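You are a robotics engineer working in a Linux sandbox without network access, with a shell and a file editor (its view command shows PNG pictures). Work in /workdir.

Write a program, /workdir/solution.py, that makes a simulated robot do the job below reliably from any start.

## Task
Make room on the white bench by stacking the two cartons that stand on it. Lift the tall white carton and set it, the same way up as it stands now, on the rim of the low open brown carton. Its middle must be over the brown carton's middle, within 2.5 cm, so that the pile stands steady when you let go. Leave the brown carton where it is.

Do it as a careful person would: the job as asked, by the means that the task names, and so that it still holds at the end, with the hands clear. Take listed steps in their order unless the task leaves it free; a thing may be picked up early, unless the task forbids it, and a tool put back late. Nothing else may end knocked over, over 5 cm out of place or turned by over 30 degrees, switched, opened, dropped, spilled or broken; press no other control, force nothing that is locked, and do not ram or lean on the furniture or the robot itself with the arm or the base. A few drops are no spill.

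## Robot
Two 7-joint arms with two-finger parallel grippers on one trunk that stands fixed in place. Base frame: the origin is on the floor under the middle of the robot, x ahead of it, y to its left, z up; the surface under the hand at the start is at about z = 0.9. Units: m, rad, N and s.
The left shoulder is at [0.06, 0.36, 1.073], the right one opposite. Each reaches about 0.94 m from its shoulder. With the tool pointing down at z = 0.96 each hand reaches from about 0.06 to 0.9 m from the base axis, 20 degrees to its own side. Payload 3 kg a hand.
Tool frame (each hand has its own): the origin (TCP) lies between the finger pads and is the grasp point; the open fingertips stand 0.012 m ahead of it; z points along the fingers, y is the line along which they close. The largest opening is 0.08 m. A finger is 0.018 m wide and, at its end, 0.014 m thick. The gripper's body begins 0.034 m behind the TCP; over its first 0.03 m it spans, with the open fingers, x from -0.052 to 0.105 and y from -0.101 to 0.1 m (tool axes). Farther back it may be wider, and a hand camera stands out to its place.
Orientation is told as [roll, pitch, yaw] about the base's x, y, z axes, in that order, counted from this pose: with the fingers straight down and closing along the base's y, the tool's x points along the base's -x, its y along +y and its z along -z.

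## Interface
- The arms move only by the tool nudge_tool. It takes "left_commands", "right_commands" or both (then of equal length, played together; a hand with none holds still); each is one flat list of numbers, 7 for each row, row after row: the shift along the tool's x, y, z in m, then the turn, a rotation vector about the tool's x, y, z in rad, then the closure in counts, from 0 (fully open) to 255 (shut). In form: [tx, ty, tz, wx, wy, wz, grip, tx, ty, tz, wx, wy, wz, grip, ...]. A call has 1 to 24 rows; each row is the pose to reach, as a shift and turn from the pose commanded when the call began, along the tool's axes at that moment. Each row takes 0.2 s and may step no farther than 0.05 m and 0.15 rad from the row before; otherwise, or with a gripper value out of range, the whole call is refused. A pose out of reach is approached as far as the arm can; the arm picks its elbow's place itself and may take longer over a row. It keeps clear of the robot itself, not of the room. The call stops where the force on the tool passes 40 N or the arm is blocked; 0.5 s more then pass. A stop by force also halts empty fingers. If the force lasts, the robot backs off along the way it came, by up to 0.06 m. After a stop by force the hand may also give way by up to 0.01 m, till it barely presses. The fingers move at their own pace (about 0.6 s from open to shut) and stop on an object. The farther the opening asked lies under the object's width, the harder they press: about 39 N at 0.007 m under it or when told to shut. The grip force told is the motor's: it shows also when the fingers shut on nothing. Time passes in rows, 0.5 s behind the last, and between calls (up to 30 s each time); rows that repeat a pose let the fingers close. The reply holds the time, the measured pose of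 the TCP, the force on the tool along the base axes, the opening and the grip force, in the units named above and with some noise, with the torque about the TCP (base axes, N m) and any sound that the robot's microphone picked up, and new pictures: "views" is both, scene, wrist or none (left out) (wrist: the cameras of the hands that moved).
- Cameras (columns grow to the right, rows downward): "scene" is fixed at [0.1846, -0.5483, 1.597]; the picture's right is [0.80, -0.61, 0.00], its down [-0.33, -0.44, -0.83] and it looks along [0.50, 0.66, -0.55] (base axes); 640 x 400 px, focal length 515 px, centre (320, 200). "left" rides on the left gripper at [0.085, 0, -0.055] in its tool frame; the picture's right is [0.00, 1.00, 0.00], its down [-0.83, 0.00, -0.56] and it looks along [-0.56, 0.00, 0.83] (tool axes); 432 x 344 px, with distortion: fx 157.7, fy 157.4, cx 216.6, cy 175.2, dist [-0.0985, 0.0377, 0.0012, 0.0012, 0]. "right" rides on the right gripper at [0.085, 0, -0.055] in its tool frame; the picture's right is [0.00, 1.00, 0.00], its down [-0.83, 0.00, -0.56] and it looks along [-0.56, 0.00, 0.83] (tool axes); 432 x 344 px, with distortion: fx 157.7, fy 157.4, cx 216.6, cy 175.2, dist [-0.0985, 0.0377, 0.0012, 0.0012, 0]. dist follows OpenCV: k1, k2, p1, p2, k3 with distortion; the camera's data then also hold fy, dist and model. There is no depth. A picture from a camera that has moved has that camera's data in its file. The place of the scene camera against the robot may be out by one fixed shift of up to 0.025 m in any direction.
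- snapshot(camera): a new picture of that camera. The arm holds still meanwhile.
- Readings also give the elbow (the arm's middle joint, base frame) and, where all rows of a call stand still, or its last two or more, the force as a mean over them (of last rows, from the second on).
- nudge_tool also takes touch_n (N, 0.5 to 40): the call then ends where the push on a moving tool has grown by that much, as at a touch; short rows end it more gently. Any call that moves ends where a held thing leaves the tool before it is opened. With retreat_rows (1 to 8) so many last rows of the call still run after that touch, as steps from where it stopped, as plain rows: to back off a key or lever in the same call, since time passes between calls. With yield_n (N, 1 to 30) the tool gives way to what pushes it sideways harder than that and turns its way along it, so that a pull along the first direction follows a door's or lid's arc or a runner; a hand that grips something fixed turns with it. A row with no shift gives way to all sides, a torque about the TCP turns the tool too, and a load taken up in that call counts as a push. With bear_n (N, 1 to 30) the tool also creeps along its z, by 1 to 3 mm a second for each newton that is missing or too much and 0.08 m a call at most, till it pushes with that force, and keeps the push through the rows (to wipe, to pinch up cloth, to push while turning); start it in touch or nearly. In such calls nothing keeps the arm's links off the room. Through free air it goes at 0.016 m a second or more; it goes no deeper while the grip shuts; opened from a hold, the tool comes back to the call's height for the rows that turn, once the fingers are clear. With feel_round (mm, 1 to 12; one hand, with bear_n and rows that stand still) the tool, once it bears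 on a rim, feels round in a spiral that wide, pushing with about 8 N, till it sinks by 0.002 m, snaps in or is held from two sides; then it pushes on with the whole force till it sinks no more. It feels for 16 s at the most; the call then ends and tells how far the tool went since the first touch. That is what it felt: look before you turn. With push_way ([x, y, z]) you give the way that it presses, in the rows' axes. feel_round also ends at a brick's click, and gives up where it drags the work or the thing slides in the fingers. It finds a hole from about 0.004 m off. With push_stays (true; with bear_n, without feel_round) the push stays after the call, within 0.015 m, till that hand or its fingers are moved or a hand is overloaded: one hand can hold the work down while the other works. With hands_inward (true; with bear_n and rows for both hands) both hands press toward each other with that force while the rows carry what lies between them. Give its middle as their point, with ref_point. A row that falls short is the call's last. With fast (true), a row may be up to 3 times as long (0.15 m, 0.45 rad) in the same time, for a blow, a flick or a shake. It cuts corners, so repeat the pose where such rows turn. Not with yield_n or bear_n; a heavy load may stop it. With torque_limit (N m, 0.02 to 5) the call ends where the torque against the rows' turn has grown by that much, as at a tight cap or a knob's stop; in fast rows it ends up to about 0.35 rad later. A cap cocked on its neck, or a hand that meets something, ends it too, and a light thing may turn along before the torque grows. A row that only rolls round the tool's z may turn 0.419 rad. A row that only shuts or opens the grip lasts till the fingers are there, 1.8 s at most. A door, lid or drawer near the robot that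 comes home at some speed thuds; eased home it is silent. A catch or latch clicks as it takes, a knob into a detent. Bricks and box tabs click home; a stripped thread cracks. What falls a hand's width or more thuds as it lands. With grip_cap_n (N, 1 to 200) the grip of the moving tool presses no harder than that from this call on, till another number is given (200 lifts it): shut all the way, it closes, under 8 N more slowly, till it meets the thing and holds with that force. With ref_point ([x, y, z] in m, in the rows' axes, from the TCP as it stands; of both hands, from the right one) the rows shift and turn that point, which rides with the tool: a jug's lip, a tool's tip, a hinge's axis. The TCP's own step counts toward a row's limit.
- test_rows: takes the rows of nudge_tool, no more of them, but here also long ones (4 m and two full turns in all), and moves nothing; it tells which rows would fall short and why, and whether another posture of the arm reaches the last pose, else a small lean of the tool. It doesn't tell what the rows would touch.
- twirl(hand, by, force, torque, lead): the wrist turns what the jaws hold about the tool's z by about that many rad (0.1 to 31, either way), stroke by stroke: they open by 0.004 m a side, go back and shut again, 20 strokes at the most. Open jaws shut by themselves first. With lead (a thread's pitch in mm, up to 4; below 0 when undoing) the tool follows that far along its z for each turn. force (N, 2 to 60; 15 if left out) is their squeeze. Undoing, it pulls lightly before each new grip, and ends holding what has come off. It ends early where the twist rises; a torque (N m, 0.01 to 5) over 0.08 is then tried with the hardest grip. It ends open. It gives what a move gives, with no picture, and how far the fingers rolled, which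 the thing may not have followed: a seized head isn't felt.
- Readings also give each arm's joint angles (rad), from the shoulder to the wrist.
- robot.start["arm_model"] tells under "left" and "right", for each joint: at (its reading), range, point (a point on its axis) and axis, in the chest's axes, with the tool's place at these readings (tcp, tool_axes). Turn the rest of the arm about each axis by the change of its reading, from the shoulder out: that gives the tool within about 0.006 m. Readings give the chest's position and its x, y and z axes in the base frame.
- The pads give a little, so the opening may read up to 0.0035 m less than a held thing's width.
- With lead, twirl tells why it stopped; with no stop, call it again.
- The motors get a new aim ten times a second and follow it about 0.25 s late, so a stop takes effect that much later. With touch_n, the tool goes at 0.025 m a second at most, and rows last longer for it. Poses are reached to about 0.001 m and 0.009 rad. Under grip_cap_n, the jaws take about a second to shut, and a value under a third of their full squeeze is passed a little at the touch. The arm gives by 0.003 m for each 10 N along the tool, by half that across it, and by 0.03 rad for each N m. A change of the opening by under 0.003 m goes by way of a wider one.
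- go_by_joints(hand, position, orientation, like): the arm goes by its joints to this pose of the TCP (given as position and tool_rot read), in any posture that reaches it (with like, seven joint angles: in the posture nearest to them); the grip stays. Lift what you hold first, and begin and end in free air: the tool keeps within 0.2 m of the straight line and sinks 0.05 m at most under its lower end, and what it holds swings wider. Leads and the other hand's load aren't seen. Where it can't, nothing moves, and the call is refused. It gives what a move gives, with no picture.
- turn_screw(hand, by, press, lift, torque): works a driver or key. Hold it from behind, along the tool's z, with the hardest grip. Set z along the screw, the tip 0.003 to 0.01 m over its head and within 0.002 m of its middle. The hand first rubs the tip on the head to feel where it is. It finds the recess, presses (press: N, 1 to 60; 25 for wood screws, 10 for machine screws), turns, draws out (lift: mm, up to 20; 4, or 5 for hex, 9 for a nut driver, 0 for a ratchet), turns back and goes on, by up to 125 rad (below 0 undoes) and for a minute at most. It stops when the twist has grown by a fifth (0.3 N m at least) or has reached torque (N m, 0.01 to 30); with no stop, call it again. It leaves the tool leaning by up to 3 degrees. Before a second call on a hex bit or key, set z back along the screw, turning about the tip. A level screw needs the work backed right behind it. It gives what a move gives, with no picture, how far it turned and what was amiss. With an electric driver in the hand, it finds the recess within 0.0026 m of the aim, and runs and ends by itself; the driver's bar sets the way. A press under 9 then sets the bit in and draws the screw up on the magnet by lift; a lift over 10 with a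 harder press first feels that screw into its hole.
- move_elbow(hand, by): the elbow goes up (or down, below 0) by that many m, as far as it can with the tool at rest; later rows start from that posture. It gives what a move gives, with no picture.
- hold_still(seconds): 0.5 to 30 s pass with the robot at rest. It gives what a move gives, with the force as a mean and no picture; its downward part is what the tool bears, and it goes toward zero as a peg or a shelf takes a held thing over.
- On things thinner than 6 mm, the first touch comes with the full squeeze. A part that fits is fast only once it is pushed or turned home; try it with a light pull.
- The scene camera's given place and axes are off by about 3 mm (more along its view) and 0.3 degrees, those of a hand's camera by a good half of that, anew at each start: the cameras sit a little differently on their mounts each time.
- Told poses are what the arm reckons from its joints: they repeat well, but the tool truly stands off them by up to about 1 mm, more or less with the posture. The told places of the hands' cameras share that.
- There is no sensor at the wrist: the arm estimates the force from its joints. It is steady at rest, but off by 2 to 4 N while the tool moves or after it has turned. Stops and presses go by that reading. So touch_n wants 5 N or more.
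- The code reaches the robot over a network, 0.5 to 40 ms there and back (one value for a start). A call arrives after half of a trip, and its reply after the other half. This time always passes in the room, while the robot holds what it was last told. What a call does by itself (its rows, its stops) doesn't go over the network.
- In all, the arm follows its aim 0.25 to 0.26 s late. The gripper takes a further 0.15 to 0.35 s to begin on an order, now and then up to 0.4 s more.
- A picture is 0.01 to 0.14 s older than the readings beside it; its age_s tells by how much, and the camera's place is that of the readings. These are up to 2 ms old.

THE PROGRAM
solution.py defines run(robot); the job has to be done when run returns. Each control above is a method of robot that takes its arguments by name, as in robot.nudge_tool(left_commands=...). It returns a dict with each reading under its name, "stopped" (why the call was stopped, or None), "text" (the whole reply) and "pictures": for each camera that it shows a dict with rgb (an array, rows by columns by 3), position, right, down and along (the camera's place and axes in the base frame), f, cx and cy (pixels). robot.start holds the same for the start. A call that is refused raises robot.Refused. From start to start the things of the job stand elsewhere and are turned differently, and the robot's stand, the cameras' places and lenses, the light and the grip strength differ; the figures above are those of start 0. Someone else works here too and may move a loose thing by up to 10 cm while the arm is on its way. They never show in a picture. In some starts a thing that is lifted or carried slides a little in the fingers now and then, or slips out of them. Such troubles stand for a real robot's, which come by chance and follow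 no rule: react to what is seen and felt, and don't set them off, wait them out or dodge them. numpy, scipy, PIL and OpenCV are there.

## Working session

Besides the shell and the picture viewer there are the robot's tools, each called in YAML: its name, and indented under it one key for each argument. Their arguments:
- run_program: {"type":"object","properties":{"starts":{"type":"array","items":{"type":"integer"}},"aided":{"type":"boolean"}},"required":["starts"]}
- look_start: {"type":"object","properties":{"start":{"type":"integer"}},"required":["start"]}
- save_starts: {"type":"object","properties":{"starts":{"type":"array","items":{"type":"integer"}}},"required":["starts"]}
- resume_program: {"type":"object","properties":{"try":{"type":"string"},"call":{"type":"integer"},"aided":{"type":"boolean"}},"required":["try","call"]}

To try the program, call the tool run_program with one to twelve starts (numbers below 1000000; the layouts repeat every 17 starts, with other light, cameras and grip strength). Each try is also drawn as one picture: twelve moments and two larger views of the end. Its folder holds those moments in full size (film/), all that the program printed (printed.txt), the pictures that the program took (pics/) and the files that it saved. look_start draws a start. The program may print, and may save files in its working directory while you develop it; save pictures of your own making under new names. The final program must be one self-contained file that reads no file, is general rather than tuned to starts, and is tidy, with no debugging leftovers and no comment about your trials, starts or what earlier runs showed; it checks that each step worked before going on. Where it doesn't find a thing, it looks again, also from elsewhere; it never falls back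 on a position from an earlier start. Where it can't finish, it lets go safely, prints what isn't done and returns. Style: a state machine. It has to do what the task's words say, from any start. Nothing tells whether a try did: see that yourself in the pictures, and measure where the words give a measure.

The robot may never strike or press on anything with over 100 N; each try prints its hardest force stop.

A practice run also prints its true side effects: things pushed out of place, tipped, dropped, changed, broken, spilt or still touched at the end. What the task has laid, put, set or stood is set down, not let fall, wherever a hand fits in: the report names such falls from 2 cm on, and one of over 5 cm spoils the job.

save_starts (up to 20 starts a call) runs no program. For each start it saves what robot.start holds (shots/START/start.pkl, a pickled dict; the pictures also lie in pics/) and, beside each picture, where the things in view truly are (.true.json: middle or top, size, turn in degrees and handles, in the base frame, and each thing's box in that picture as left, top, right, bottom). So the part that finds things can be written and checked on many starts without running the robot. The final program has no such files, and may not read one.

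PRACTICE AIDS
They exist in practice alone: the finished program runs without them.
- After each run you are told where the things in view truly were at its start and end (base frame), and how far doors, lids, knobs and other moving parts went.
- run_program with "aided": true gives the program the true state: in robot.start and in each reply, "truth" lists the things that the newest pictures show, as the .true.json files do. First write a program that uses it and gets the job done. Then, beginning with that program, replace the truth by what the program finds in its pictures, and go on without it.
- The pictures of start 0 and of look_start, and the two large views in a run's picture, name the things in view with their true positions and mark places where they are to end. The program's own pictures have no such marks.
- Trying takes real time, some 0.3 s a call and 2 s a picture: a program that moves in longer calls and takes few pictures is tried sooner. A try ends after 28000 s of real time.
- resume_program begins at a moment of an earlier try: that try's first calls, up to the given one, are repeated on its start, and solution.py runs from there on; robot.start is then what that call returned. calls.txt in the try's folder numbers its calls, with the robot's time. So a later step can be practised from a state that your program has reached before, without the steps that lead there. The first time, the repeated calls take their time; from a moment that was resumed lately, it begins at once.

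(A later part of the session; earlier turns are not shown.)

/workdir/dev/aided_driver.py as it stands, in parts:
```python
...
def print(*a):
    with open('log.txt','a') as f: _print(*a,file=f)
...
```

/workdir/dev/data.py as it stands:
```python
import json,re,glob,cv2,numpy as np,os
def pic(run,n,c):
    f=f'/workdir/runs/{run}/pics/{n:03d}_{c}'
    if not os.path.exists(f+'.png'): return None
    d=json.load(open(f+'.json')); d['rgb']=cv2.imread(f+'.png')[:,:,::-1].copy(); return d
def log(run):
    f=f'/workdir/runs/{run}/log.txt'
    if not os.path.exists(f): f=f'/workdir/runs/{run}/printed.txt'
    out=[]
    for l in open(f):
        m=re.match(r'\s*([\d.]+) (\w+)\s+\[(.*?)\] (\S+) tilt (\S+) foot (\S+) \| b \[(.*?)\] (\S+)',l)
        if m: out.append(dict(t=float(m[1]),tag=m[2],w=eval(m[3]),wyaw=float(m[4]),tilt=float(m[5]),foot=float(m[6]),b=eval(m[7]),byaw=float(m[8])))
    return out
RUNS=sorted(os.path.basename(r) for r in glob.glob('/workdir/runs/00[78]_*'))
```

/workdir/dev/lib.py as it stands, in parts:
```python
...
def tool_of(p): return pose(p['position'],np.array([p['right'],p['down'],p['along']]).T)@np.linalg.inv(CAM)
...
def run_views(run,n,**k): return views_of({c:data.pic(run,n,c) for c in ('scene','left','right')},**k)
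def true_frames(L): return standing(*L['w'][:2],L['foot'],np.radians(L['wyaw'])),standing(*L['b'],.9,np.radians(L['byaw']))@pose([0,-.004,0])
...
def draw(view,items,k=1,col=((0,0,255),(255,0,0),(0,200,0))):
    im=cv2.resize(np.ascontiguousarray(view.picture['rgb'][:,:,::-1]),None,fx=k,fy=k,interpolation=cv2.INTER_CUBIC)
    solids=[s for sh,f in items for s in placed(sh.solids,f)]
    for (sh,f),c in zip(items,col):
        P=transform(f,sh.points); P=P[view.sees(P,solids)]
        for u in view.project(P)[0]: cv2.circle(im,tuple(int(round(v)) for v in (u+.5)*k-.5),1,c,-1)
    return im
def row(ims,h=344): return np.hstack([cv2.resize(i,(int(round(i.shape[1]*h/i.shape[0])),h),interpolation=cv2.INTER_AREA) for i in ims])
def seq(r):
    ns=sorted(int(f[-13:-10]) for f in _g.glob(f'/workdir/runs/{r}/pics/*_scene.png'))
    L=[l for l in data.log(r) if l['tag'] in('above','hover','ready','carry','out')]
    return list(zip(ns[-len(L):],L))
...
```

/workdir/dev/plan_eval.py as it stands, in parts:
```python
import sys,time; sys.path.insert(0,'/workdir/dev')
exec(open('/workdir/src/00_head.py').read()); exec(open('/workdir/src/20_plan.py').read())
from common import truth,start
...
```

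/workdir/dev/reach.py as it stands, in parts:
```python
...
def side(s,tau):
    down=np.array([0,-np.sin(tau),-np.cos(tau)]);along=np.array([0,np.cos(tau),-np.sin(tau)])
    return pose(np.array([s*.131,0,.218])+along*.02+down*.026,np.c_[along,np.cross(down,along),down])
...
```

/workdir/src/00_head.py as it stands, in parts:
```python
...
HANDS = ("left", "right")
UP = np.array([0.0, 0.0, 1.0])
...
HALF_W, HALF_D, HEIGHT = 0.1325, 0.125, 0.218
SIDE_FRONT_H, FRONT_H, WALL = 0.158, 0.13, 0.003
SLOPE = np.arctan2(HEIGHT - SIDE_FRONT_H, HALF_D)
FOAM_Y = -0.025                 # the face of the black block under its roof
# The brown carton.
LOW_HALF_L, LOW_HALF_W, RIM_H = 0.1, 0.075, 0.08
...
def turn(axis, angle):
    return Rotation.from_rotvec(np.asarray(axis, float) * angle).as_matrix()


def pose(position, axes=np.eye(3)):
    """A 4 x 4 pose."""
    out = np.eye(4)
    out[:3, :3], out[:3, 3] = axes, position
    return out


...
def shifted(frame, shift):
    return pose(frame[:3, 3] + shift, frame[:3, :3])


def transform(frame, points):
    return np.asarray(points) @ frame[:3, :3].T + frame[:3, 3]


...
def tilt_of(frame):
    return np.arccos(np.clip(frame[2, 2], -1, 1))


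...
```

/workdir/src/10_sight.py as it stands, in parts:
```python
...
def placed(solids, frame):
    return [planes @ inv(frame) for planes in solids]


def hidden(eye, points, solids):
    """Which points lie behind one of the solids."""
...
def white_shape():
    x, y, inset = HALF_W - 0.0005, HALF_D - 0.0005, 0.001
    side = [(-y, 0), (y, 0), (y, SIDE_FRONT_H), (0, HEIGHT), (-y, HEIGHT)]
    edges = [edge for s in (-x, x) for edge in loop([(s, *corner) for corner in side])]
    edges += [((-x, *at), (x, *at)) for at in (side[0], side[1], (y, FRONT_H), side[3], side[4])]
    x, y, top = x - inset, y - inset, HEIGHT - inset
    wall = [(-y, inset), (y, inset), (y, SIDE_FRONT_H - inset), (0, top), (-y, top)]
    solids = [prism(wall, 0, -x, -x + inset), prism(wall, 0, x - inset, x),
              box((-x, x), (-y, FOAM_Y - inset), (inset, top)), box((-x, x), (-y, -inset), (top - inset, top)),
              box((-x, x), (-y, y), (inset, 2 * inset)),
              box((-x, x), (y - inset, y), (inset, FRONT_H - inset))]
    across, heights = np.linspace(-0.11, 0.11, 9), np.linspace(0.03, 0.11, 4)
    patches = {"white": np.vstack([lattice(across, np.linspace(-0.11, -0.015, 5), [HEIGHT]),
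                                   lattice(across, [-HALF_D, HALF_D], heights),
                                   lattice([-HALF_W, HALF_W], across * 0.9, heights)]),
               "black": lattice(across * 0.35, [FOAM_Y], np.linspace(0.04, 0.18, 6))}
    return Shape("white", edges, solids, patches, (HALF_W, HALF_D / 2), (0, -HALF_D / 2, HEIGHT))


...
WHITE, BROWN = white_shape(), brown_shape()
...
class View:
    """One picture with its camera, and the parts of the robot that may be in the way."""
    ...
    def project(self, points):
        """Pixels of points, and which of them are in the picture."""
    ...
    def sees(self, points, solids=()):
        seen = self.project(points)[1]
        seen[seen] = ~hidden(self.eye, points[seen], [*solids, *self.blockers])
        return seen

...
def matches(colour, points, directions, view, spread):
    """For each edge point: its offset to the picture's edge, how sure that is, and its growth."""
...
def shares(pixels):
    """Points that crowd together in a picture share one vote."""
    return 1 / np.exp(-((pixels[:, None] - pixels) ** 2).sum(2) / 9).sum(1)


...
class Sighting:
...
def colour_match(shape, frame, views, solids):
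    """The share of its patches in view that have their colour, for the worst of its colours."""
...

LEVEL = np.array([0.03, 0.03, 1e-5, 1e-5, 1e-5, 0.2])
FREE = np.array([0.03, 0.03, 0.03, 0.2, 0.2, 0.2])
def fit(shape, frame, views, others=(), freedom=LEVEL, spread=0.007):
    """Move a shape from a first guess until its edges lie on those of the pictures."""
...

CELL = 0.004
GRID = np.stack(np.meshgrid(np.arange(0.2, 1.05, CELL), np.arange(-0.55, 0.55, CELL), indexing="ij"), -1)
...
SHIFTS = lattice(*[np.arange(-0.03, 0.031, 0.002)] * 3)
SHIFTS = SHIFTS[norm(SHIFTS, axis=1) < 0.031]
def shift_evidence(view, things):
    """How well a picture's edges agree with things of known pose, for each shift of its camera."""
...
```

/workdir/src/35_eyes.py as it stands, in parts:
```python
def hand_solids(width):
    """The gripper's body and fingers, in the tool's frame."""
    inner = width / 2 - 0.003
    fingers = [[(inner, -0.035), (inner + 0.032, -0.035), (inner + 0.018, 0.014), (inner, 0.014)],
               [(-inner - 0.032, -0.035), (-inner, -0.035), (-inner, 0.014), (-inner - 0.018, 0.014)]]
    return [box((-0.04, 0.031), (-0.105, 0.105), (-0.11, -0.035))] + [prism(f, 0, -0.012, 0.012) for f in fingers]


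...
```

```bash
cd /workdir; cat > dev/t13.py <<'E'
from lib import *
E={'free':[],'carry':[]};Q={'free':[],'carry':[]}
for r in data.RUNS:
    V=run_views(r,1);tw,tb=true_frames(data.log(r)[1])
    sh=SHIFTS[shift_evidence(V['scene'],[(WHITE,tw),(BROWN,tb)]).argmax()]
    for n,L in seq(r):
        if L['tilt']>1: continue
        k='carry' if L['tag']=='carry' else 'free'
        V=run_views(r,n,widths={h:(.003 if k=='carry' else .08) for h in HANDS}); V['scene'].eye+=sh
        tw,tb=true_frames(L); tw[2,3]=L['w'][2]-.109
        f=shifted(tw,[.002,-.002,0])
        for _ in range(2): w=fit(WHITE,f,V.values(),placed(BROWN.solids,tb),FREE); f=w.frame
        E[k].append(np.r_[((inv(tw)@f@[0,0,.109,1])[:3]-[0,0,.109])*1000,np.degrees(tilt_of(f))]); Q[k].append(w.edges)
for k in E:
    e=np.array(E[k]); print(k,len(e),'mean',e.mean(0).round(1),'rms',np.sqrt((e**2).mean(0)).round(1),'max',abs(e).max(0).round(1),'edges pct',np.percentile(Q[k],[0,5,25,50]).round(2))
E
python3 dev/t13.py
python3 - <<'E'
p='/workdir/src/10_sight.py'
s=open(p).read()
old="""    edges += [((-x, *at), (x, *at)) for at in (side[0], side[1], (y, FRONT_H), side[3], side[4])]
"""
new="""    edges += [((-x, *at), (x, *at)) for at in (side[0], side[1], (y, FRONT_H), (0, HEIGHT - 0.002), side[4])]
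    edges += [((-FOAM_HALF_W, FOAM_Y, FOAM_TOP), (FOAM_HALF_W, FOAM_Y, FOAM_TOP))]
"""
assert old in s
open(p,'w').write(s.replace(old,new))
p='/workdir/src/00_head.py'
s=open(p).read()
old="FOAM_Y = -0.025                 # the face of the black block under its roof\n"
assert old in s
open(p,'w').write(s.replace(old,"FOAM_Y, FOAM_HALF_W, FOAM_TOP = -0.025, 0.085, 0.209      # the face of the black block under its roof\n"))
E
python3 dev/t13.py
```

```text
free 56 mean [ 0.1 -0.9 -1.   0.7] rms [0.9 1.7 4.2 1.1] max [ 2.5  3.9 27.4  5.7] edges pct [0.56 0.64 0.68 0.73]
carry 102 mean [-0.4  0.3 -0.1  1.3] rms [1.3 3.1 3.6 2.2] max [ 3.8 11.7 18.5 17.5] edges pct [0.42 0.62 0.69 0.74]
free 56 mean [ 0.1 -0.9 -0.7  0.7] rms [0.9 1.7 4.2 1. ] max [ 2.5  4.9 27.8  5.8] edges pct [0.54 0.63 0.69 0.74]
carry 102 mean [-0.2  0.6 -0.   1.5] rms [1.4 3.6 3.8 2.5] max [ 3.9 20.3 18.9 16.9] edges pct [0.41 0.59 0.7  0.74]
```

```bash
cd /workdir; sed -i "s|Q\[k\].append(w.edges)|Q[k].append(w.edges)\n        if abs(E[k][-1][:3]).max()>6 or E[k][-1][3]>3: print(r,n,L['tag'],E[k][-1].round(1),'e%.2f c%.2f n%d'%(w.edges,w.colours,w.votes),(w.doubt[:3]*1000).round(1),np.degrees(w.doubt[3:]).round(1),L['w'],L['tilt'],L['foot'])|" dev/t13.py; python3 dev/t13.py
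```

```text
007_start0 14 carry [  1.7 -20.3 -18.9   3.9] e0.41 c1.00 n101 [1.8 2.6 1.3] [1.3 0.9 0.3] (0.514, 0.243, 1.134) 0.0 1.024
007_start0 15 carry [  2.6 -13.7 -12.1   3.8] e0.45 c1.00 n97 [1.7 2.5 1.1] [1.3 0.9 0.3] (0.514, 0.243, 1.099) 0.0 0.99
008_start29 10 carry [-2.3  6.3  8.6  0.7] e0.77 c0.97 n115 [0.9 1.2 2. ] [0.3 0.4 0.2] (0.477, -0.129, 1.134) 0.0 1.024
008_start29 12 carry [-2.3  6.6  7.6  0.6] e0.78 c0.98 n110 [0.9 1.3 1.7] [0.4 0.4 0.2] (0.514, -0.011, 1.134) 0.0 1.024
008_start33 5 ready [ 1.1 -3.3 27.8  5.8] e0.62 c0.99 n68 [2.1 1.7 2.2] [0.7 1.3 0.5] (0.558, -0.174, 1.009) 0.0 0.9
008_start33 7 carry [-2.6 -6.5  7.5  5.9] e0.47 c1.00 n61 [2.  1.3 2.1] [0.9 1.4 0.4] (0.558, -0.174, 1.029) 0.0 0.92
008_start33 8 carry [ 0.1 -9.8 18.4  1.7] e0.42 c1.00 n60 [2.2 1.8 2.5] [1.1 1.6 0.5] (0.558, -0.174, 1.082) 0.0 0.972
008_start33 9 carry [-2.9 -7.   5.   3.6] e0.67 c1.00 n66 [1.8 0.9 1.6] [0.7 1.2 0.4] (0.558, -0.174, 1.134) 0.0 1.024
008_start33 10 carry [-3.2 -8.1 -1.8  2.2] e0.73 c1.00 n80 [1.9 0.8 0.9] [0.7 1.4 0.4] (0.561, -0.116, 1.134) 0.0 1.024
008_start33 11 carry [-2.9 -4.7 -4.5  4.8] e0.69 c1.00 n83 [1.9 0.9 0.9] [0.9 1.7 0.3] (0.565, -0.058, 1.134) 0.0 1.024
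008_start33 12 carry [-2.8  4.2 -7.1  9.5] e0.61 c1.00 n78 [2.7 1.2 0.9] [1.1 2.2 0.3] (0.569, 0.0, 1.134) 0.0 1.024
008_start33 13 carry [-2.6  3.3 -7.5 16.9] e0.63 c1.00 n65 [2.9 1.3 0.8] [0.9 1.8 0.3] (0.573, 0.058, 1.134) 0.0 1.024
008_start33 14 carry [-3.9  8.   5.8  3.9] e0.65 c1.00 n42 [6.9 3.1 7.2] [2.  4.1 0.4] (0.577, 0.116, 1.134) 0.0 1.025
008_start33 15 carry [-3.1  8.3  6.8  2.8] e0.73 c1.00 n41 [10.   4.4 11.5] [3.1 6.5 0.4] (0.576, 0.116, 1.099) 0.0 0.989
free 56 mean [ 0.1 -0.9 -0.7  0.7] rms [0.9 1.7 4.2 1. ] max [ 2.5  4.9 27.8  5.8] edges pct [0.54 0.63 0.69 0.74]
carry 102 mean [-0.2  0.6 -0.   1.5] rms [1.4 3.6 3.8 2.5] max [ 3.9 20.3 18.9 16.9] edges pct [0.41 0.59 0.7  0.74]
```

```bash
cd /workdir; cat > dev/t14.py <<'E'
from lib import *
ims=[]
for r,nn in (('008_start33',5),('008_start33',13),('007_start0',14)):
    V=run_views(r,1);tw,tb=true_frames(data.log(r)[1])
    ev=shift_evidence(V['scene'],[(WHITE,tw),(BROWN,tb)]); sh=SHIFTS[ev.argmax()]; print(r,sh,ev.max())
    for n,L in seq(r):
        if n!=nn: continue
        V=run_views(r,n,widths={h:(.003 if L['tag']=='carry' else .08) for h in HANDS}); V['scene'].eye+=sh
        tw,tb=true_frames(L); tw[2,3]=L['w'][2]-.109
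        ims.append(row([draw(V[c],[(WHITE,tw)],2) for c in ('left','right','scene')],360))
cv2.imwrite('pics/m1.png',np.vstack(ims))
E
python3 dev/t14.py
```

```text
008_start33 [-0.006  0.022  0.02 ] 13.020693855923598
008_start33 [-0.006  0.022  0.02 ] 13.020693855923598
007_start0 [ 2.77555756e-17 -6.00000000e-03 -1.60000000e-02] 95.41612980862016
```

View /workdir/pics/m1.png

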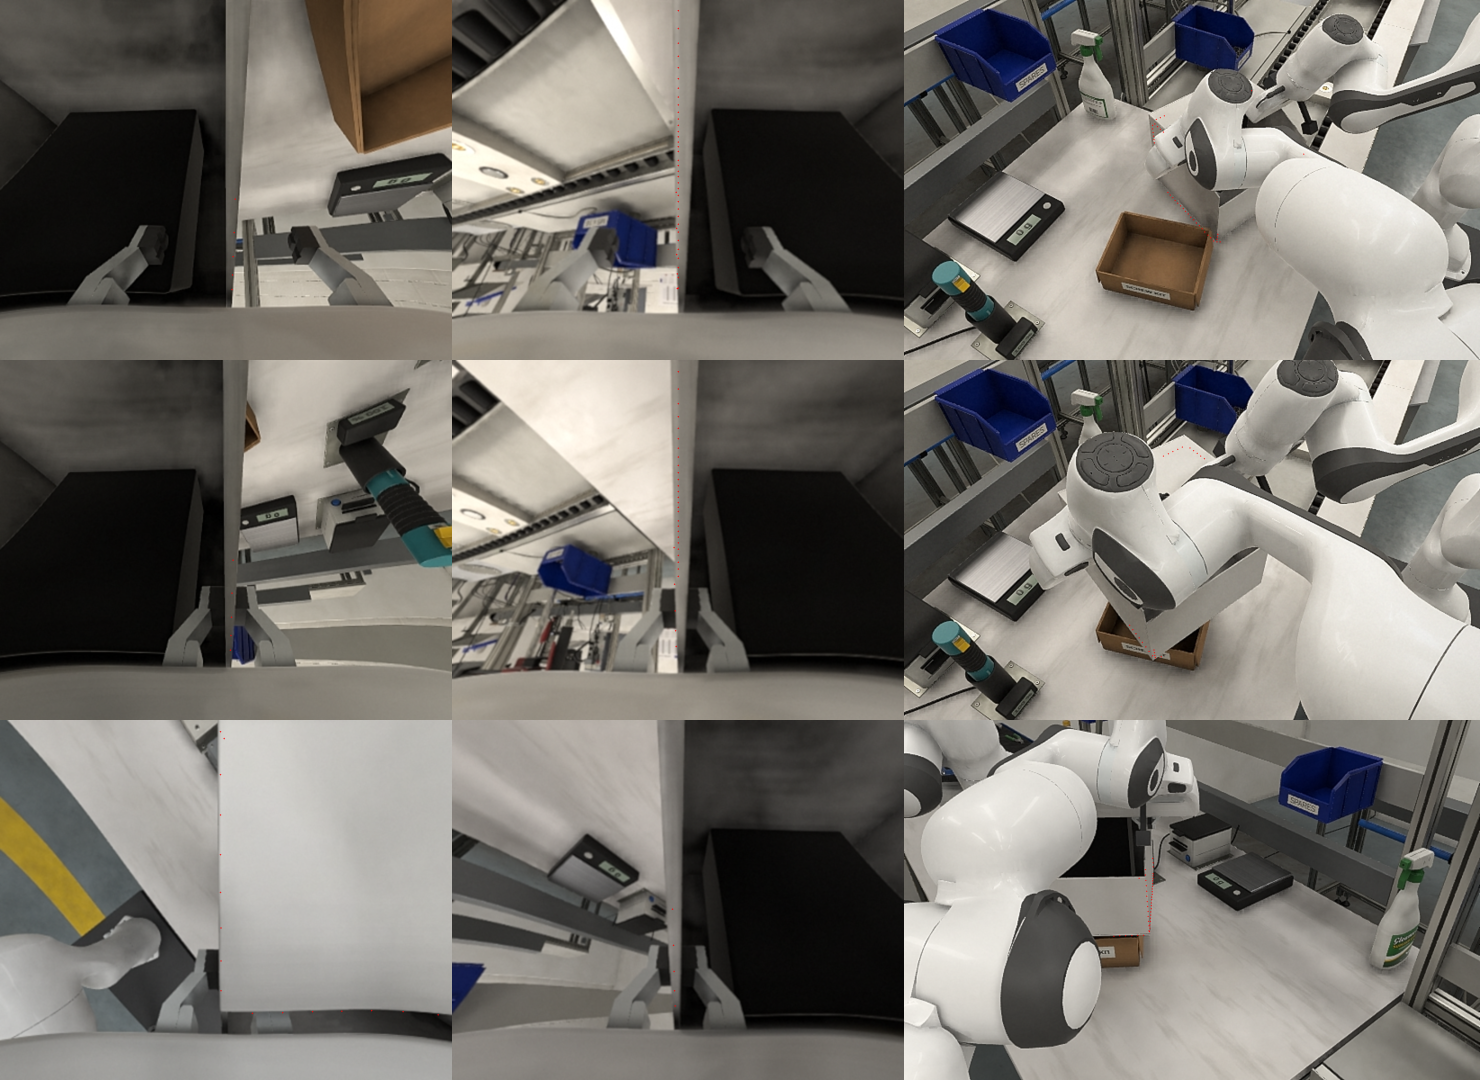

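```bash
cd /workdir; python3 - <<'E'
def sub(path, old, new, count=1):
    s=open(path).read()
    assert old in s, (path, old)
    open(path,'w').write(s.replace(old,new,count))
p='src/10_sight.py'
sub(p,"    edges += [((-FOAM_HALF_W, FOAM_Y, FOAM_TOP), (FOAM_HALF_W, FOAM_Y, FOAM_TOP))]\n",
      "    edges += [((-FOAM_HALF_W, FOAM_Y, z), (FOAM_HALF_W, FOAM_Y, z)) for z in (WALL, FOAM_TOP)]\n")
s=open(p).read()
a=s.index('LEVEL = np.array'); b=s.index('CELL = 0.004')
s=s[:a]+'''# How far a fit may move a shape: along its own x, y, z, then about them.
LEVEL = np.array([0.03, 0.03, 1e-5, 1e-5, 1e-5, 0.2])
FREE = np.array([0.03, 0.03, 0.03, 0.2, 0.2, 0.2])
PINCHED = np.array([0.003, 0.003, 0.02, 0.003, 0.15, 0.05])     # by both side walls


def fit(shape, frame, views, others, freedom, pivot=None):
    """Move a shape from a first guess until its edges lie on those of the pictures."""
    moved, pivot = np.zeros(6), shape.points.mean(0) if pivot is None else pivot
    for spread in np.geomspace(0.007, 0.002, 6):
        points, directions = transform(frame, shape.points), shape.directions @ frame[:3, :3].T
        solids = [*placed(shape.solids, frame), *others]
        information, pull, found, votes = np.diag(freedom ** -2.0), -moved / freedom ** 2, 0.0, 1e-6
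        for view in views:
            seen = view.sees(points, solids)
            if seen.sum() > 3:
                offset, sure, growth, width = matches(shape.colour, points[seen], directions[seen], view, spread)
                share, growth = shares(view.project(points[seen])[0]), growth @ frame[:3, :3]
                rows = np.c_[growth, np.cross(shape.points[seen] - pivot, growth)]
                weighted = rows.T * share * sure / width ** 2
                information, pull = information + weighted @ rows, pull + weighted @ offset
                found, votes = found + share @ sure, votes + share.sum()
        step = np.linalg.solve(information, pull)
        moved += step
        frame = frame @ pose(pivot + step[:3], turn(step[3:], 1)) @ pose(-pivot)
    return Sighting(frame, found / votes, colour_match(shape, frame, views, solids), votes,
                    np.sqrt(np.diag(inv(information))))


'''+s[b:]
open(p,'w').write(s)
sub('src/35_eyes.py','(-0.11, -0.035))]','(-0.11, -0.037))]')
E
cat > dev/t15.py <<'E'
from lib import *
for r in data.RUNS:
    V=run_views(r,1);tw,tb=true_frames(data.log(r)[1])
    ev=shift_evidence(V['scene'],[(WHITE,tw),(BROWN,tb)]); rel=None; out=[];Q=[];fr=[]
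    for n,L in seq(r):
        k='carry' if L['tag']=='carry' else 'free'
        V=run_views(r,n,widths={h:(.003 if k=='carry' else .08) for h in HANDS})
        tw,tb=true_frames(L); tw[2,3]=L['w'][2]-.109
        tools={h:tool_of(V[h].picture) for h in HANDS}
        if ev.max()<80 and L['tag'] in('above','hover'): ev+=shift_evidence(V['scene'],[(WHITE,tw),(BROWN,tb)])
        V['scene'].eye+=SHIFTS[ev.argmax()]
        vs=[V[c] for c in V if c!='scene' or ev.max()>=50]
        if k=='free':
            w=fit(WHITE,shifted(tw,[.002,-.002,0]),vs,placed(BROWN.solids,tb),FREE)
            fr.append('%s %.0f/%.0f° e%.2f'%(L['tag'][0],1000*norm((inv(tw)@w.frame@[0,0,.109,1])[:3]-[0,0,.109]),np.degrees(tilt_of(w.frame)),w.edges)); continue
        P=np.array([transform(inv(tw),tools[h][:3,3]) for h in HANDS]); side=abs(P[0,0])>.1
        f=tw if rel is None else tools['right']@rel
        w=fit(WHITE,f,vs,placed(BROWN.solids,tb),PINCHED if side else FREE,P.mean(0)); rel=inv(tools['right'])@w.frame
        out.append(np.r_[((inv(tw)@w.frame@[0,0,.109,1])[:3]-[0,0,.109])*1000,np.degrees(tilt_of(w.frame))-L['tilt']]); Q.append(w.edges)
    print(r,'ev%.0f'%ev.max(),'side' if side else 'brace','max',abs(np.array(out)).max(0).round(1),'e %.2f-%.2f'%(min(Q),max(Q)),'|',', '.join(fr))
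E
python3 dev/t15.py
```

```text
007_start0 ev103 side max [1.4 0.8 1.5 0.7] e 0.61-0.86 | a 3/0° e0.77, h 2/0° e0.78, r 1/0° e0.75, o 3/0° e0.80
007_start2 ev122 brace max [1.  1.5 1.5 0.9] e 0.69-0.78 | a 4/1° e0.80, h 4/1° e0.77, r 3/1° e0.76, o 2/0° e0.80
007_start4 ev135 brace max [0.9 4.2 4.6 1.4] e 0.68-0.76 | a 1/0° e0.74, h 2/0° e0.70, r 3/1° e0.72, o 1/0° e0.71
007_start5 ev115 side max [9.7 1.9 2.8 4.2] e 0.57-0.75 | a 2/0° e0.83, h 2/0° e0.80, r 2/1° e0.85, o 3/0° e0.81
008_start10 ev110 brace max [0.6 2.2 2.5 1.6] e 0.75-0.84 | a 4/0° e0.82, h 6/1° e0.78, r 4/1° e0.64, o 4/0° e0.82
008_start14 ev138 side max [6.4 4.2 7.6 4.4] e 0.59-0.68 | a 2/1° e0.69, h 2/1° e0.68, r 2/1° e0.59, o 3/1° e0.72
008_start15 ev138 side max [1.8 1.1 2.4 1.6] e 0.67-0.76 | a 2/0° e0.75, h 3/0° e0.75, r 1/1° e0.69, o 2/1° e0.73
008_start28 ev127 brace max [1.7 2.  3.6 1. ] e 0.71-0.77 | a 1/0° e0.78, h 2/0° e0.77, r 2/1° e0.66, o 1/0° e0.68
008_start29 ev116 side max [1.9 4.1 6.4 1.3] e 0.67-0.77 | a 3/1° e0.79, h 3/1° e0.80, r 4/2° e0.69, o 3/0° e0.69
008_start3 ev119 brace max [1.6 0.6 0.9 0.9] e 0.71-0.77 | a 2/0° e0.71, h 2/0° e0.69, r 2/0° e0.69, o 1/1° e0.76
008_start33 ev84 side max [3.8 0.7 3.4 1.8] e 0.74-0.86 | a 3/0° e0.78, h 3/0° e0.75, r 4/2° e0.71, o 3/0° e0.77
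008_start6 ev138 brace max [1.6 2.3 2.6 1.5] e 0.70-0.82 | a 2/0° e0.68, h 3/1° e0.71, r 1/2° e0.65, o 2/0° e0.79
008_start7 ev139 brace max [1.5 1.8 2.  1. ] e 0.71-0.77 | a 1/1° e0.72, h 3/1° e0.71, r 2/0° e0.68, o 2/1° e0.78
008_start9 ev137 brace max [1.2 2.3 2.  1.8] e 0.67-0.75 | a 1/0° e0.72, h 1/1° e0.73, r 2/1° e0.70, o 1/0° e0.68
```

```bash
cd /workdir; sed -e "s/^for r in data.RUNS:/ims=[]\nfor r in sys.argv[1:]:/" -e "s|Q.append(w.edges)$|Q.append(w.edges); print(n,fs(w.frame),'e%.2f n%d'%(w.edges,w.votes),L['w'],L['wyaw'],L['tilt'],L['foot']); ims.append((out[-1][3],row([draw(v,[(WHITE,w.frame)],2) for v in vs],400)))|" dev/t15.py > dev/t16.py; echo "cv2.imwrite('pics/m1.png',max(ims,key=lambda i:i[0])[1])" >> dev/t16.py; python3 dev/t16.py 007_start5; python3 dev/t16.py 008_start14
```

```text
7 (0.567 -0.142 1.028 low 0.918 y132.2 t-0.1,-0.4) e0.74 n164 (0.566, -0.144, 1.029) 132.0 0.0 0.919
8 (0.567 -0.142 1.080 low 0.970 y132.1 t-0.1,-0.4) e0.75 n164 (0.566, -0.144, 1.081) 132.0 0.0 0.971
9 (0.566 -0.143 1.125 low 1.014 y133.2 t0.3,0.3) e0.61 n182 (0.573, -0.148, 1.122) 131.0 5.0 1.0
10 (0.568 -0.077 1.124 low 1.013 y132.8 t0.2,0.6) e0.59 n185 (0.575, -0.083, 1.121) 131.0 5.0 0.999
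11 (0.570 -0.012 1.123 low 1.012 y133.0 t0.2,0.6) e0.59 n189 (0.577, -0.019, 1.121) 131.0 5.0 0.999
12 (0.574 0.053 1.123 low 1.010 y133.3 t0.3,1.4) e0.57 n204 (0.58, 0.047, 1.122) 131.0 5.0 0.999
13 (0.576 0.118 1.122 low 1.010 y133.0 t0.4,1.1) e0.60 n202 (0.582, 0.112, 1.121) 131.0 5.0 1.0
14 (0.579 0.185 1.122 low 1.009 y132.9 t0.6,1.1) e0.64 n201 (0.585, 0.178, 1.122) 131.0 5.0 1.001
15 (0.582 0.183 1.093 low 0.981 y132.4 t-0.0,1.2) e0.68 n195 (0.585, 0.178, 1.094) 131.0 3.0 0.977
007_start5 ev115 side max [9.7 1.9 2.8 4.2] e 0.57-0.75 | a 2/0° e0.83, h 2/0° e0.80, r 2/1° e0.85, o 3/0° e0.81
8 (0.511 -0.191 1.030 low 0.919 y-59.5 t-0.1,-1.0) e0.65 n151 (0.51, -0.193, 1.029) -60.0 0.0 0.919
9 (0.513 -0.194 1.084 low 0.967 y-57.9 t-0.2,-2.9) e0.66 n158 (0.51, -0.192, 1.081) -60.0 0.0 0.971
10 (0.514 -0.194 1.136 low 1.018 y-57.7 t-0.5,-3.5) e0.66 n165 (0.51, -0.193, 1.134) -60.0 0.0 1.024
11 (0.532 -0.132 1.136 low 1.018 y-63.4 t-0.5,-3.6) e0.66 n163 (0.529, -0.129, 1.134) -66.0 0.0 1.024
12 (0.551 -0.068 1.136 low 1.018 y-69.8 t-0.2,-4.0) e0.68 n163 (0.548, -0.065, 1.134) -72.0 1.0 1.023
13 (0.569 -0.004 1.137 low 1.018 y-75.7 t-0.1,-4.0) e0.64 n165 (0.566, -0.001, 1.134) -78.0 1.0 1.023
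14 (0.589 0.059 1.139 low 1.019 y-81.9 t0.1,-4.4) e0.63 n168 (0.585, 0.063, 1.134) -84.0 1.0 1.022
15 (0.606 0.120 1.139 low 1.018 y-87.4 t0.1,-5.1) e0.59 n171 (0.603, 0.126, 1.134) -90.0 1.0 1.022
16 (0.607 0.120 1.107 low 0.985 y-87.5 t0.3,-5.4) e0.61 n165 (0.603, 0.126, 1.099) -90.0 1.0 0.987
008_start14 ev138 side max [6.4 4.2 7.6 4.4] e 0.59-0.68 | a 2/1° e0.69, h 2/1° e0.68, r 2/1° e0.59, o 3/1° e0.72
```

View /workdir/pics/m1.png

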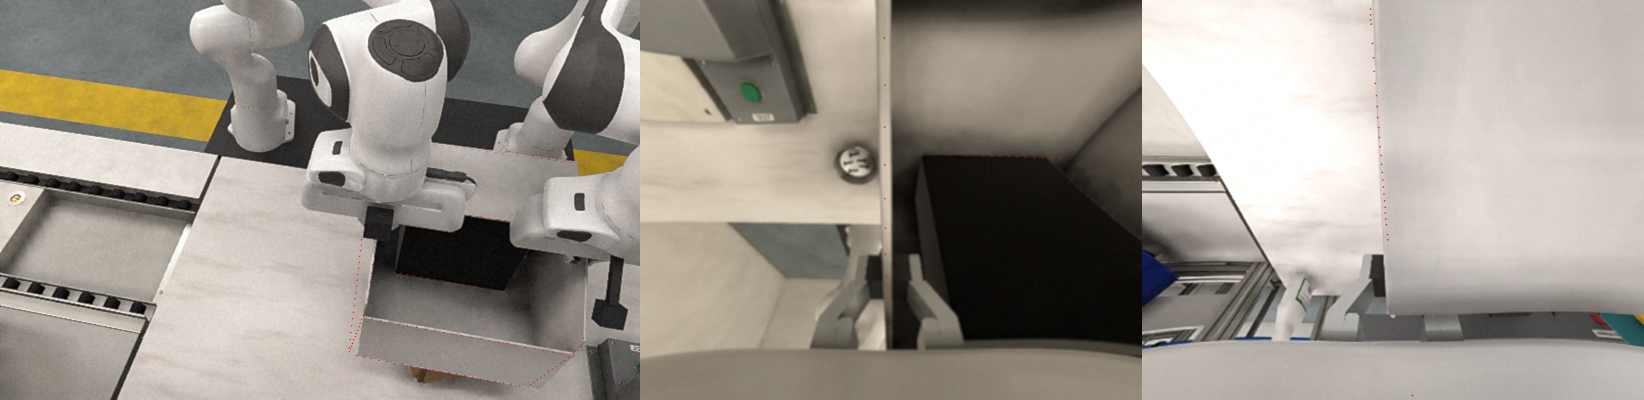

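```bash
cd /workdir; cat > dev/t17.py <<'E'
from lib import *
mode=sys.argv[1]
STILL=np.array([.0005]*3+[.002]*3)
if 'j' in mode:
    def sees(self, points, solids=()):
        seen = self.project(points)[1]
        for side in (-0.003,0.003):
            seen[seen] = ~hidden(self.eye+side*self.axes[0], points[seen], [*solids, *self.blockers])
        return seen
    View.sees=sees
def sagged(white,tcps):
    out=[white]
    for a,b in (tcps,tcps[::-1]):
        axis=np.cross(UP,b-a)/norm(b-a)**2
        out+=[pose(a,turn(axis,s))@pose(-a)@white for s in (.012,.026)]
    return out
T0=0;N=0
for r in data.RUNS:
    V=run_views(r,1);tw,tb=true_frames(data.log(r)[1])
    ev=shift_evidence(V['scene'],[(WHITE,tw),(BROWN,tb)]); rel=None; out=[];Q=[];R=[]
    for n,L in seq(r):
        k='carry' if L['tag']=='carry' else 'free'
        V=run_views(r,n,widths={h:(.003 if k=='carry' else .08) for h in HANDS})
        tw,tb=true_frames(L); tw[2,3]=L['w'][2]-.109
        tools={h:tool_of(V[h].picture) for h in HANDS}
        if ev.max()<80 and L['tag'] in('above','hover'): ev+=shift_evidence(V['scene'],[(WHITE,tw),(BROWN,tb)])
        V['scene'].eye+=SHIFTS[ev.argmax()]
        vs=[V[c] for c in V if c!='scene' or ev.max()>=50]
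        if k=='free': continue
        P=np.array([transform(inv(tw),tools[h][:3,3]) for h in HANDS]); side=abs(P[0,0])>.1
        f=shifted(tw,[.001,-.001,.001]) if rel is None else tools['right']@rel; o=placed(BROWN.solids,tb)
        t0=time.time()
        a=fit(WHITE,f,vs,o,STILL)
        b=max((fit(WHITE,g,vs,o,PINCHED if side and 'p' in mode else FREE,P.mean(0)) for g in sagged(f,[tools[h][:3,3] for h in HANDS])),key=merit)
        T0+=time.time()-t0;N+=1
        w=b if b.merit>1.15*a.merit else a; R.append(b.merit/a.merit)
        rel=inv(tools['right'])@w.frame
        out.append(np.r_[((inv(tw)@w.frame@[0,0,.109,1])[:3]-[0,0,.109])*1000,np.degrees(tilt_of(w.frame))-L['tilt']]); Q.append(w.edges)
    print(r,'side ' if side else 'brace','max',abs(np.array(out)).max(0).round(1),'e %.2f-%.2f'%(min(Q),max(Q)),np.round(R,2))
print(T0/N)
E
(python3 dev/t17.py p > /tmp/a.txt &  python3 dev/t17.py pj > /tmp/b.txt; wait); python3 dev/t17.py j > /tmp/c.txt; for f in a b c; do echo == $f; cat /tmp/$f.txt; done
```

```text
== a
007_start0 side  max [4.2 1.8 1.2 2.5] e 0.74-0.87 [1.33 1.02 1.09 1.11 1.41 0.98 0.99 0.99 0.96]
007_start2 brace max [0.8 1.3 1.1 1.1] e 0.69-0.76 [1.03 1.23 1.05 1.01 1.02 1.04 1.05 1.   1.04]
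007_start4 brace max [0.9 4.1 4.8 2. ] e 0.66-0.75 [1.09 1.1  1.06 1.08 1.   1.03 1.05 1.01]
007_start5 side  max [1.1 1.9 1.4 0.9] e 0.74-0.86 [1.31 1.   2.26 1.03 1.01 1.   1.01 1.03 1.64]
008_start10 brace max [0.9 1.7 2.5 1.7] e 0.74-0.80 [1.31 1.01 1.04 0.99 0.99 1.03 1.03 1.11 1.12 1.1 ]
008_start14 side  max [2.6 1.1 0.7 1. ] e 0.66-0.72 [1.2  1.02 1.   0.92 1.04 1.06 1.03 1.   1.05]
008_start15 side  max [1.2 1.1 1.5 1.2] e 0.64-0.77 [1.06 0.92 0.93 1.1  1.04 0.89 0.92 0.96 1.02 1.04]
008_start28 brace max [1.7 2.2 2.9 1. ] e 0.72-0.78 [1.33 1.02 0.96 0.96 0.98 1.   1.01 1.   0.99]
008_start29 side  max [2.2 2.7 1.8 1.2] e 0.67-0.82 [1.18 1.   1.01 0.94 0.99 1.05 1.09 1.02 1.08 1.08]
008_start3 brace max [1.7 0.9 1.5 0.7] e 0.69-0.77 [1.05 1.51 1.02 1.07 1.06 1.02 1.02 1.02 1.02 1.  ]
008_start33 side  max [3.6 1.  3.6 1.9] e 0.73-0.86 [1.3  0.99 1.   1.01 1.01 0.99 1.08 1.24 0.99]
008_start6 brace max [1.4 2.8 1.3 1.5] e 0.67-0.82 [1.1  1.12 1.18 1.16 1.02 1.14 1.03 1.05 1.92]
008_start7 brace max [1.  2.  2.5 1. ] e 0.69-0.76 [1.1  1.05 1.03 1.01 1.02 1.01 1.02 1.   1.04]
008_start9 brace max [1.2 2.4 2.  1.9] e 0.66-0.75 [1.05 1.06 1.04 1.01 1.01 1.   1.   1.01 1.01]
0.5488987800686859
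== b
007_start0 side  max [1.  0.8 0.8 0.6] e 0.77-0.86 [1.08 1.04 1.01 0.99 1.   0.98 1.   1.02 1.02]
007_start2 brace max [0.8 1.2 1.1 1.2] e 0.69-0.77 [1.04 1.28 1.   1.01 1.01 1.04 1.04 1.02 1.05]
007_start4 brace max [0.9 4.1 5.  1.3] e 0.67-0.76 [1.19 1.05 1.11 1.16 1.04 1.03 1.02 1.03]
007_start5 side  max [1.2 1.8 1.3 0.8] e 0.78-0.88 [1.69 1.   2.44 1.04 1.01 0.99 1.   1.02 1.62]
008_start10 brace max [1.  1.8 2.6 1.8] e 0.75-0.81 [1.35 1.02 1.01 1.01 0.98 1.03 1.01 1.06 1.05 1.03]
008_start14 side  max [2.4 1.1 0.8 1. ] e 0.66-0.84 [1.13 1.05 0.98 1.   0.88 0.89 1.06 1.06 1.1 ]
008_start15 side  max [2.3 1.1 1.5 1.2] e 0.64-0.77 [1.02 1.01 1.   1.08 1.03 1.04 1.01 1.07 1.12 1.  ]
008_start28 brace max [1.7 2.2 2.9 1. ] e 0.72-0.77 [1.27 1.01 0.97 0.96 0.98 1.   1.01 1.   1.  ]
008_start29 side  max [1.8 2.8 1.7 1.2] e 0.72-0.82 [1.17 1.03 1.02 1.02 1.   1.03 1.   0.99 1.02 1.03]
008_start3 brace max [2.  1.1 1.9 1.2] e 0.70-0.76 [1.02 1.53 1.03 1.07 1.   1.06 1.03 1.02 1.04 1.02]
008_start33 side  max [1.1 1.  3.8 0.9] e 0.81-0.89 [1.4  1.02 1.01 1.02 1.02 1.01 1.01 0.96 1.05]
008_start6 brace max [1.3 2.8 1.4 1. ] e 0.63-0.82 [0.98 0.95 1.03 1.33 1.05 1.09 1.03 1.06 1.95]
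008_start7 brace max [1.  2.  2.5 1. ] e 0.70-0.76 [1.12 1.06 1.02 1.01 1.02 1.03 1.02 0.99 1.03]
008_start9 brace max [1.2 2.4 2.  1.9] e 0.66-0.75 [1.05 1.06 1.03 1.02 1.01 1.   1.   1.01 1.02]
0.6657027884047161
== c
007_start0 side  max [1.  0.8 0.8 0.6] e 0.77-0.86 [1.09 1.03 1.01 1.   1.02 0.98 1.04 1.02 1.02]
007_start2 brace max [0.8 1.2 1.1 1.2] e 0.69-0.77 [1.04 1.28 1.   1.01 1.01 1.04 1.04 1.02 1.05]
007_start4 brace max [0.9 4.1 5.  1.3] e 0.67-0.76 [1.19 1.05 1.11 1.16 1.04 1.03 1.02 1.03]
007_start5 side  max [1.  2.  1.3 0.8] e 0.78-0.87 [1.7  1.02 2.5  1.03 1.05 1.07 1.05 1.03 1.63]
008_start10 brace max [1.  1.8 2.6 1.8] e 0.75-0.81 [1.35 1.02 1.01 1.01 0.98 1.03 1.01 1.06 1.05 1.03]
008_start14 side  max [2.4 1.1 0.8 1. ] e 0.66-0.84 [1.11 1.01 0.97 0.84 0.87 0.88 1.08 1.05 1.08]
008_start15 side  max [1.4 1.4 3.7 2. ] e 0.64-0.82 [1.07 1.02 1.   1.09 1.07 1.15 1.07 1.16 1.02 1.  ]
008_start28 brace max [1.7 2.2 2.9 1. ] e 0.72-0.77 [1.27 1.01 0.97 0.96 0.98 1.   1.01 1.   1.  ]
008_start29 side  max [2.  2.7 2.2 1.3] e 0.72-0.86 [1.24 0.99 1.   0.98 1.   0.95 1.03 0.95 0.99 1.01]
008_start3 brace max [2.  1.1 1.9 1.2] e 0.70-0.76 [1.02 1.53 1.03 1.07 1.   1.06 1.03 1.02 1.04 1.02]
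008_start33 side  max [1.1 0.8 3.8 0.9] e 0.81-0.90 [1.42 1.03 1.01 1.02 1.02 1.01 1.03 0.99 1.06]
008_start6 brace max [1.3 2.8 1.4 1. ] e 0.63-0.82 [0.98 0.95 1.03 1.33 1.05 1.09 1.03 1.06 1.95]
008_start7 brace max [1.  2.  2.5 1. ] e 0.70-0.76 [1.12 1.06 1.02 1.01 1.02 1.03 1.02 0.99 1.03]
008_start9 brace max [1.2 2.4 2.  1.9] e 0.66-0.75 [1.05 1.06 1.03 1.02 1.01 1.   1.   1.01 1.02]
0.5645926368328952
```

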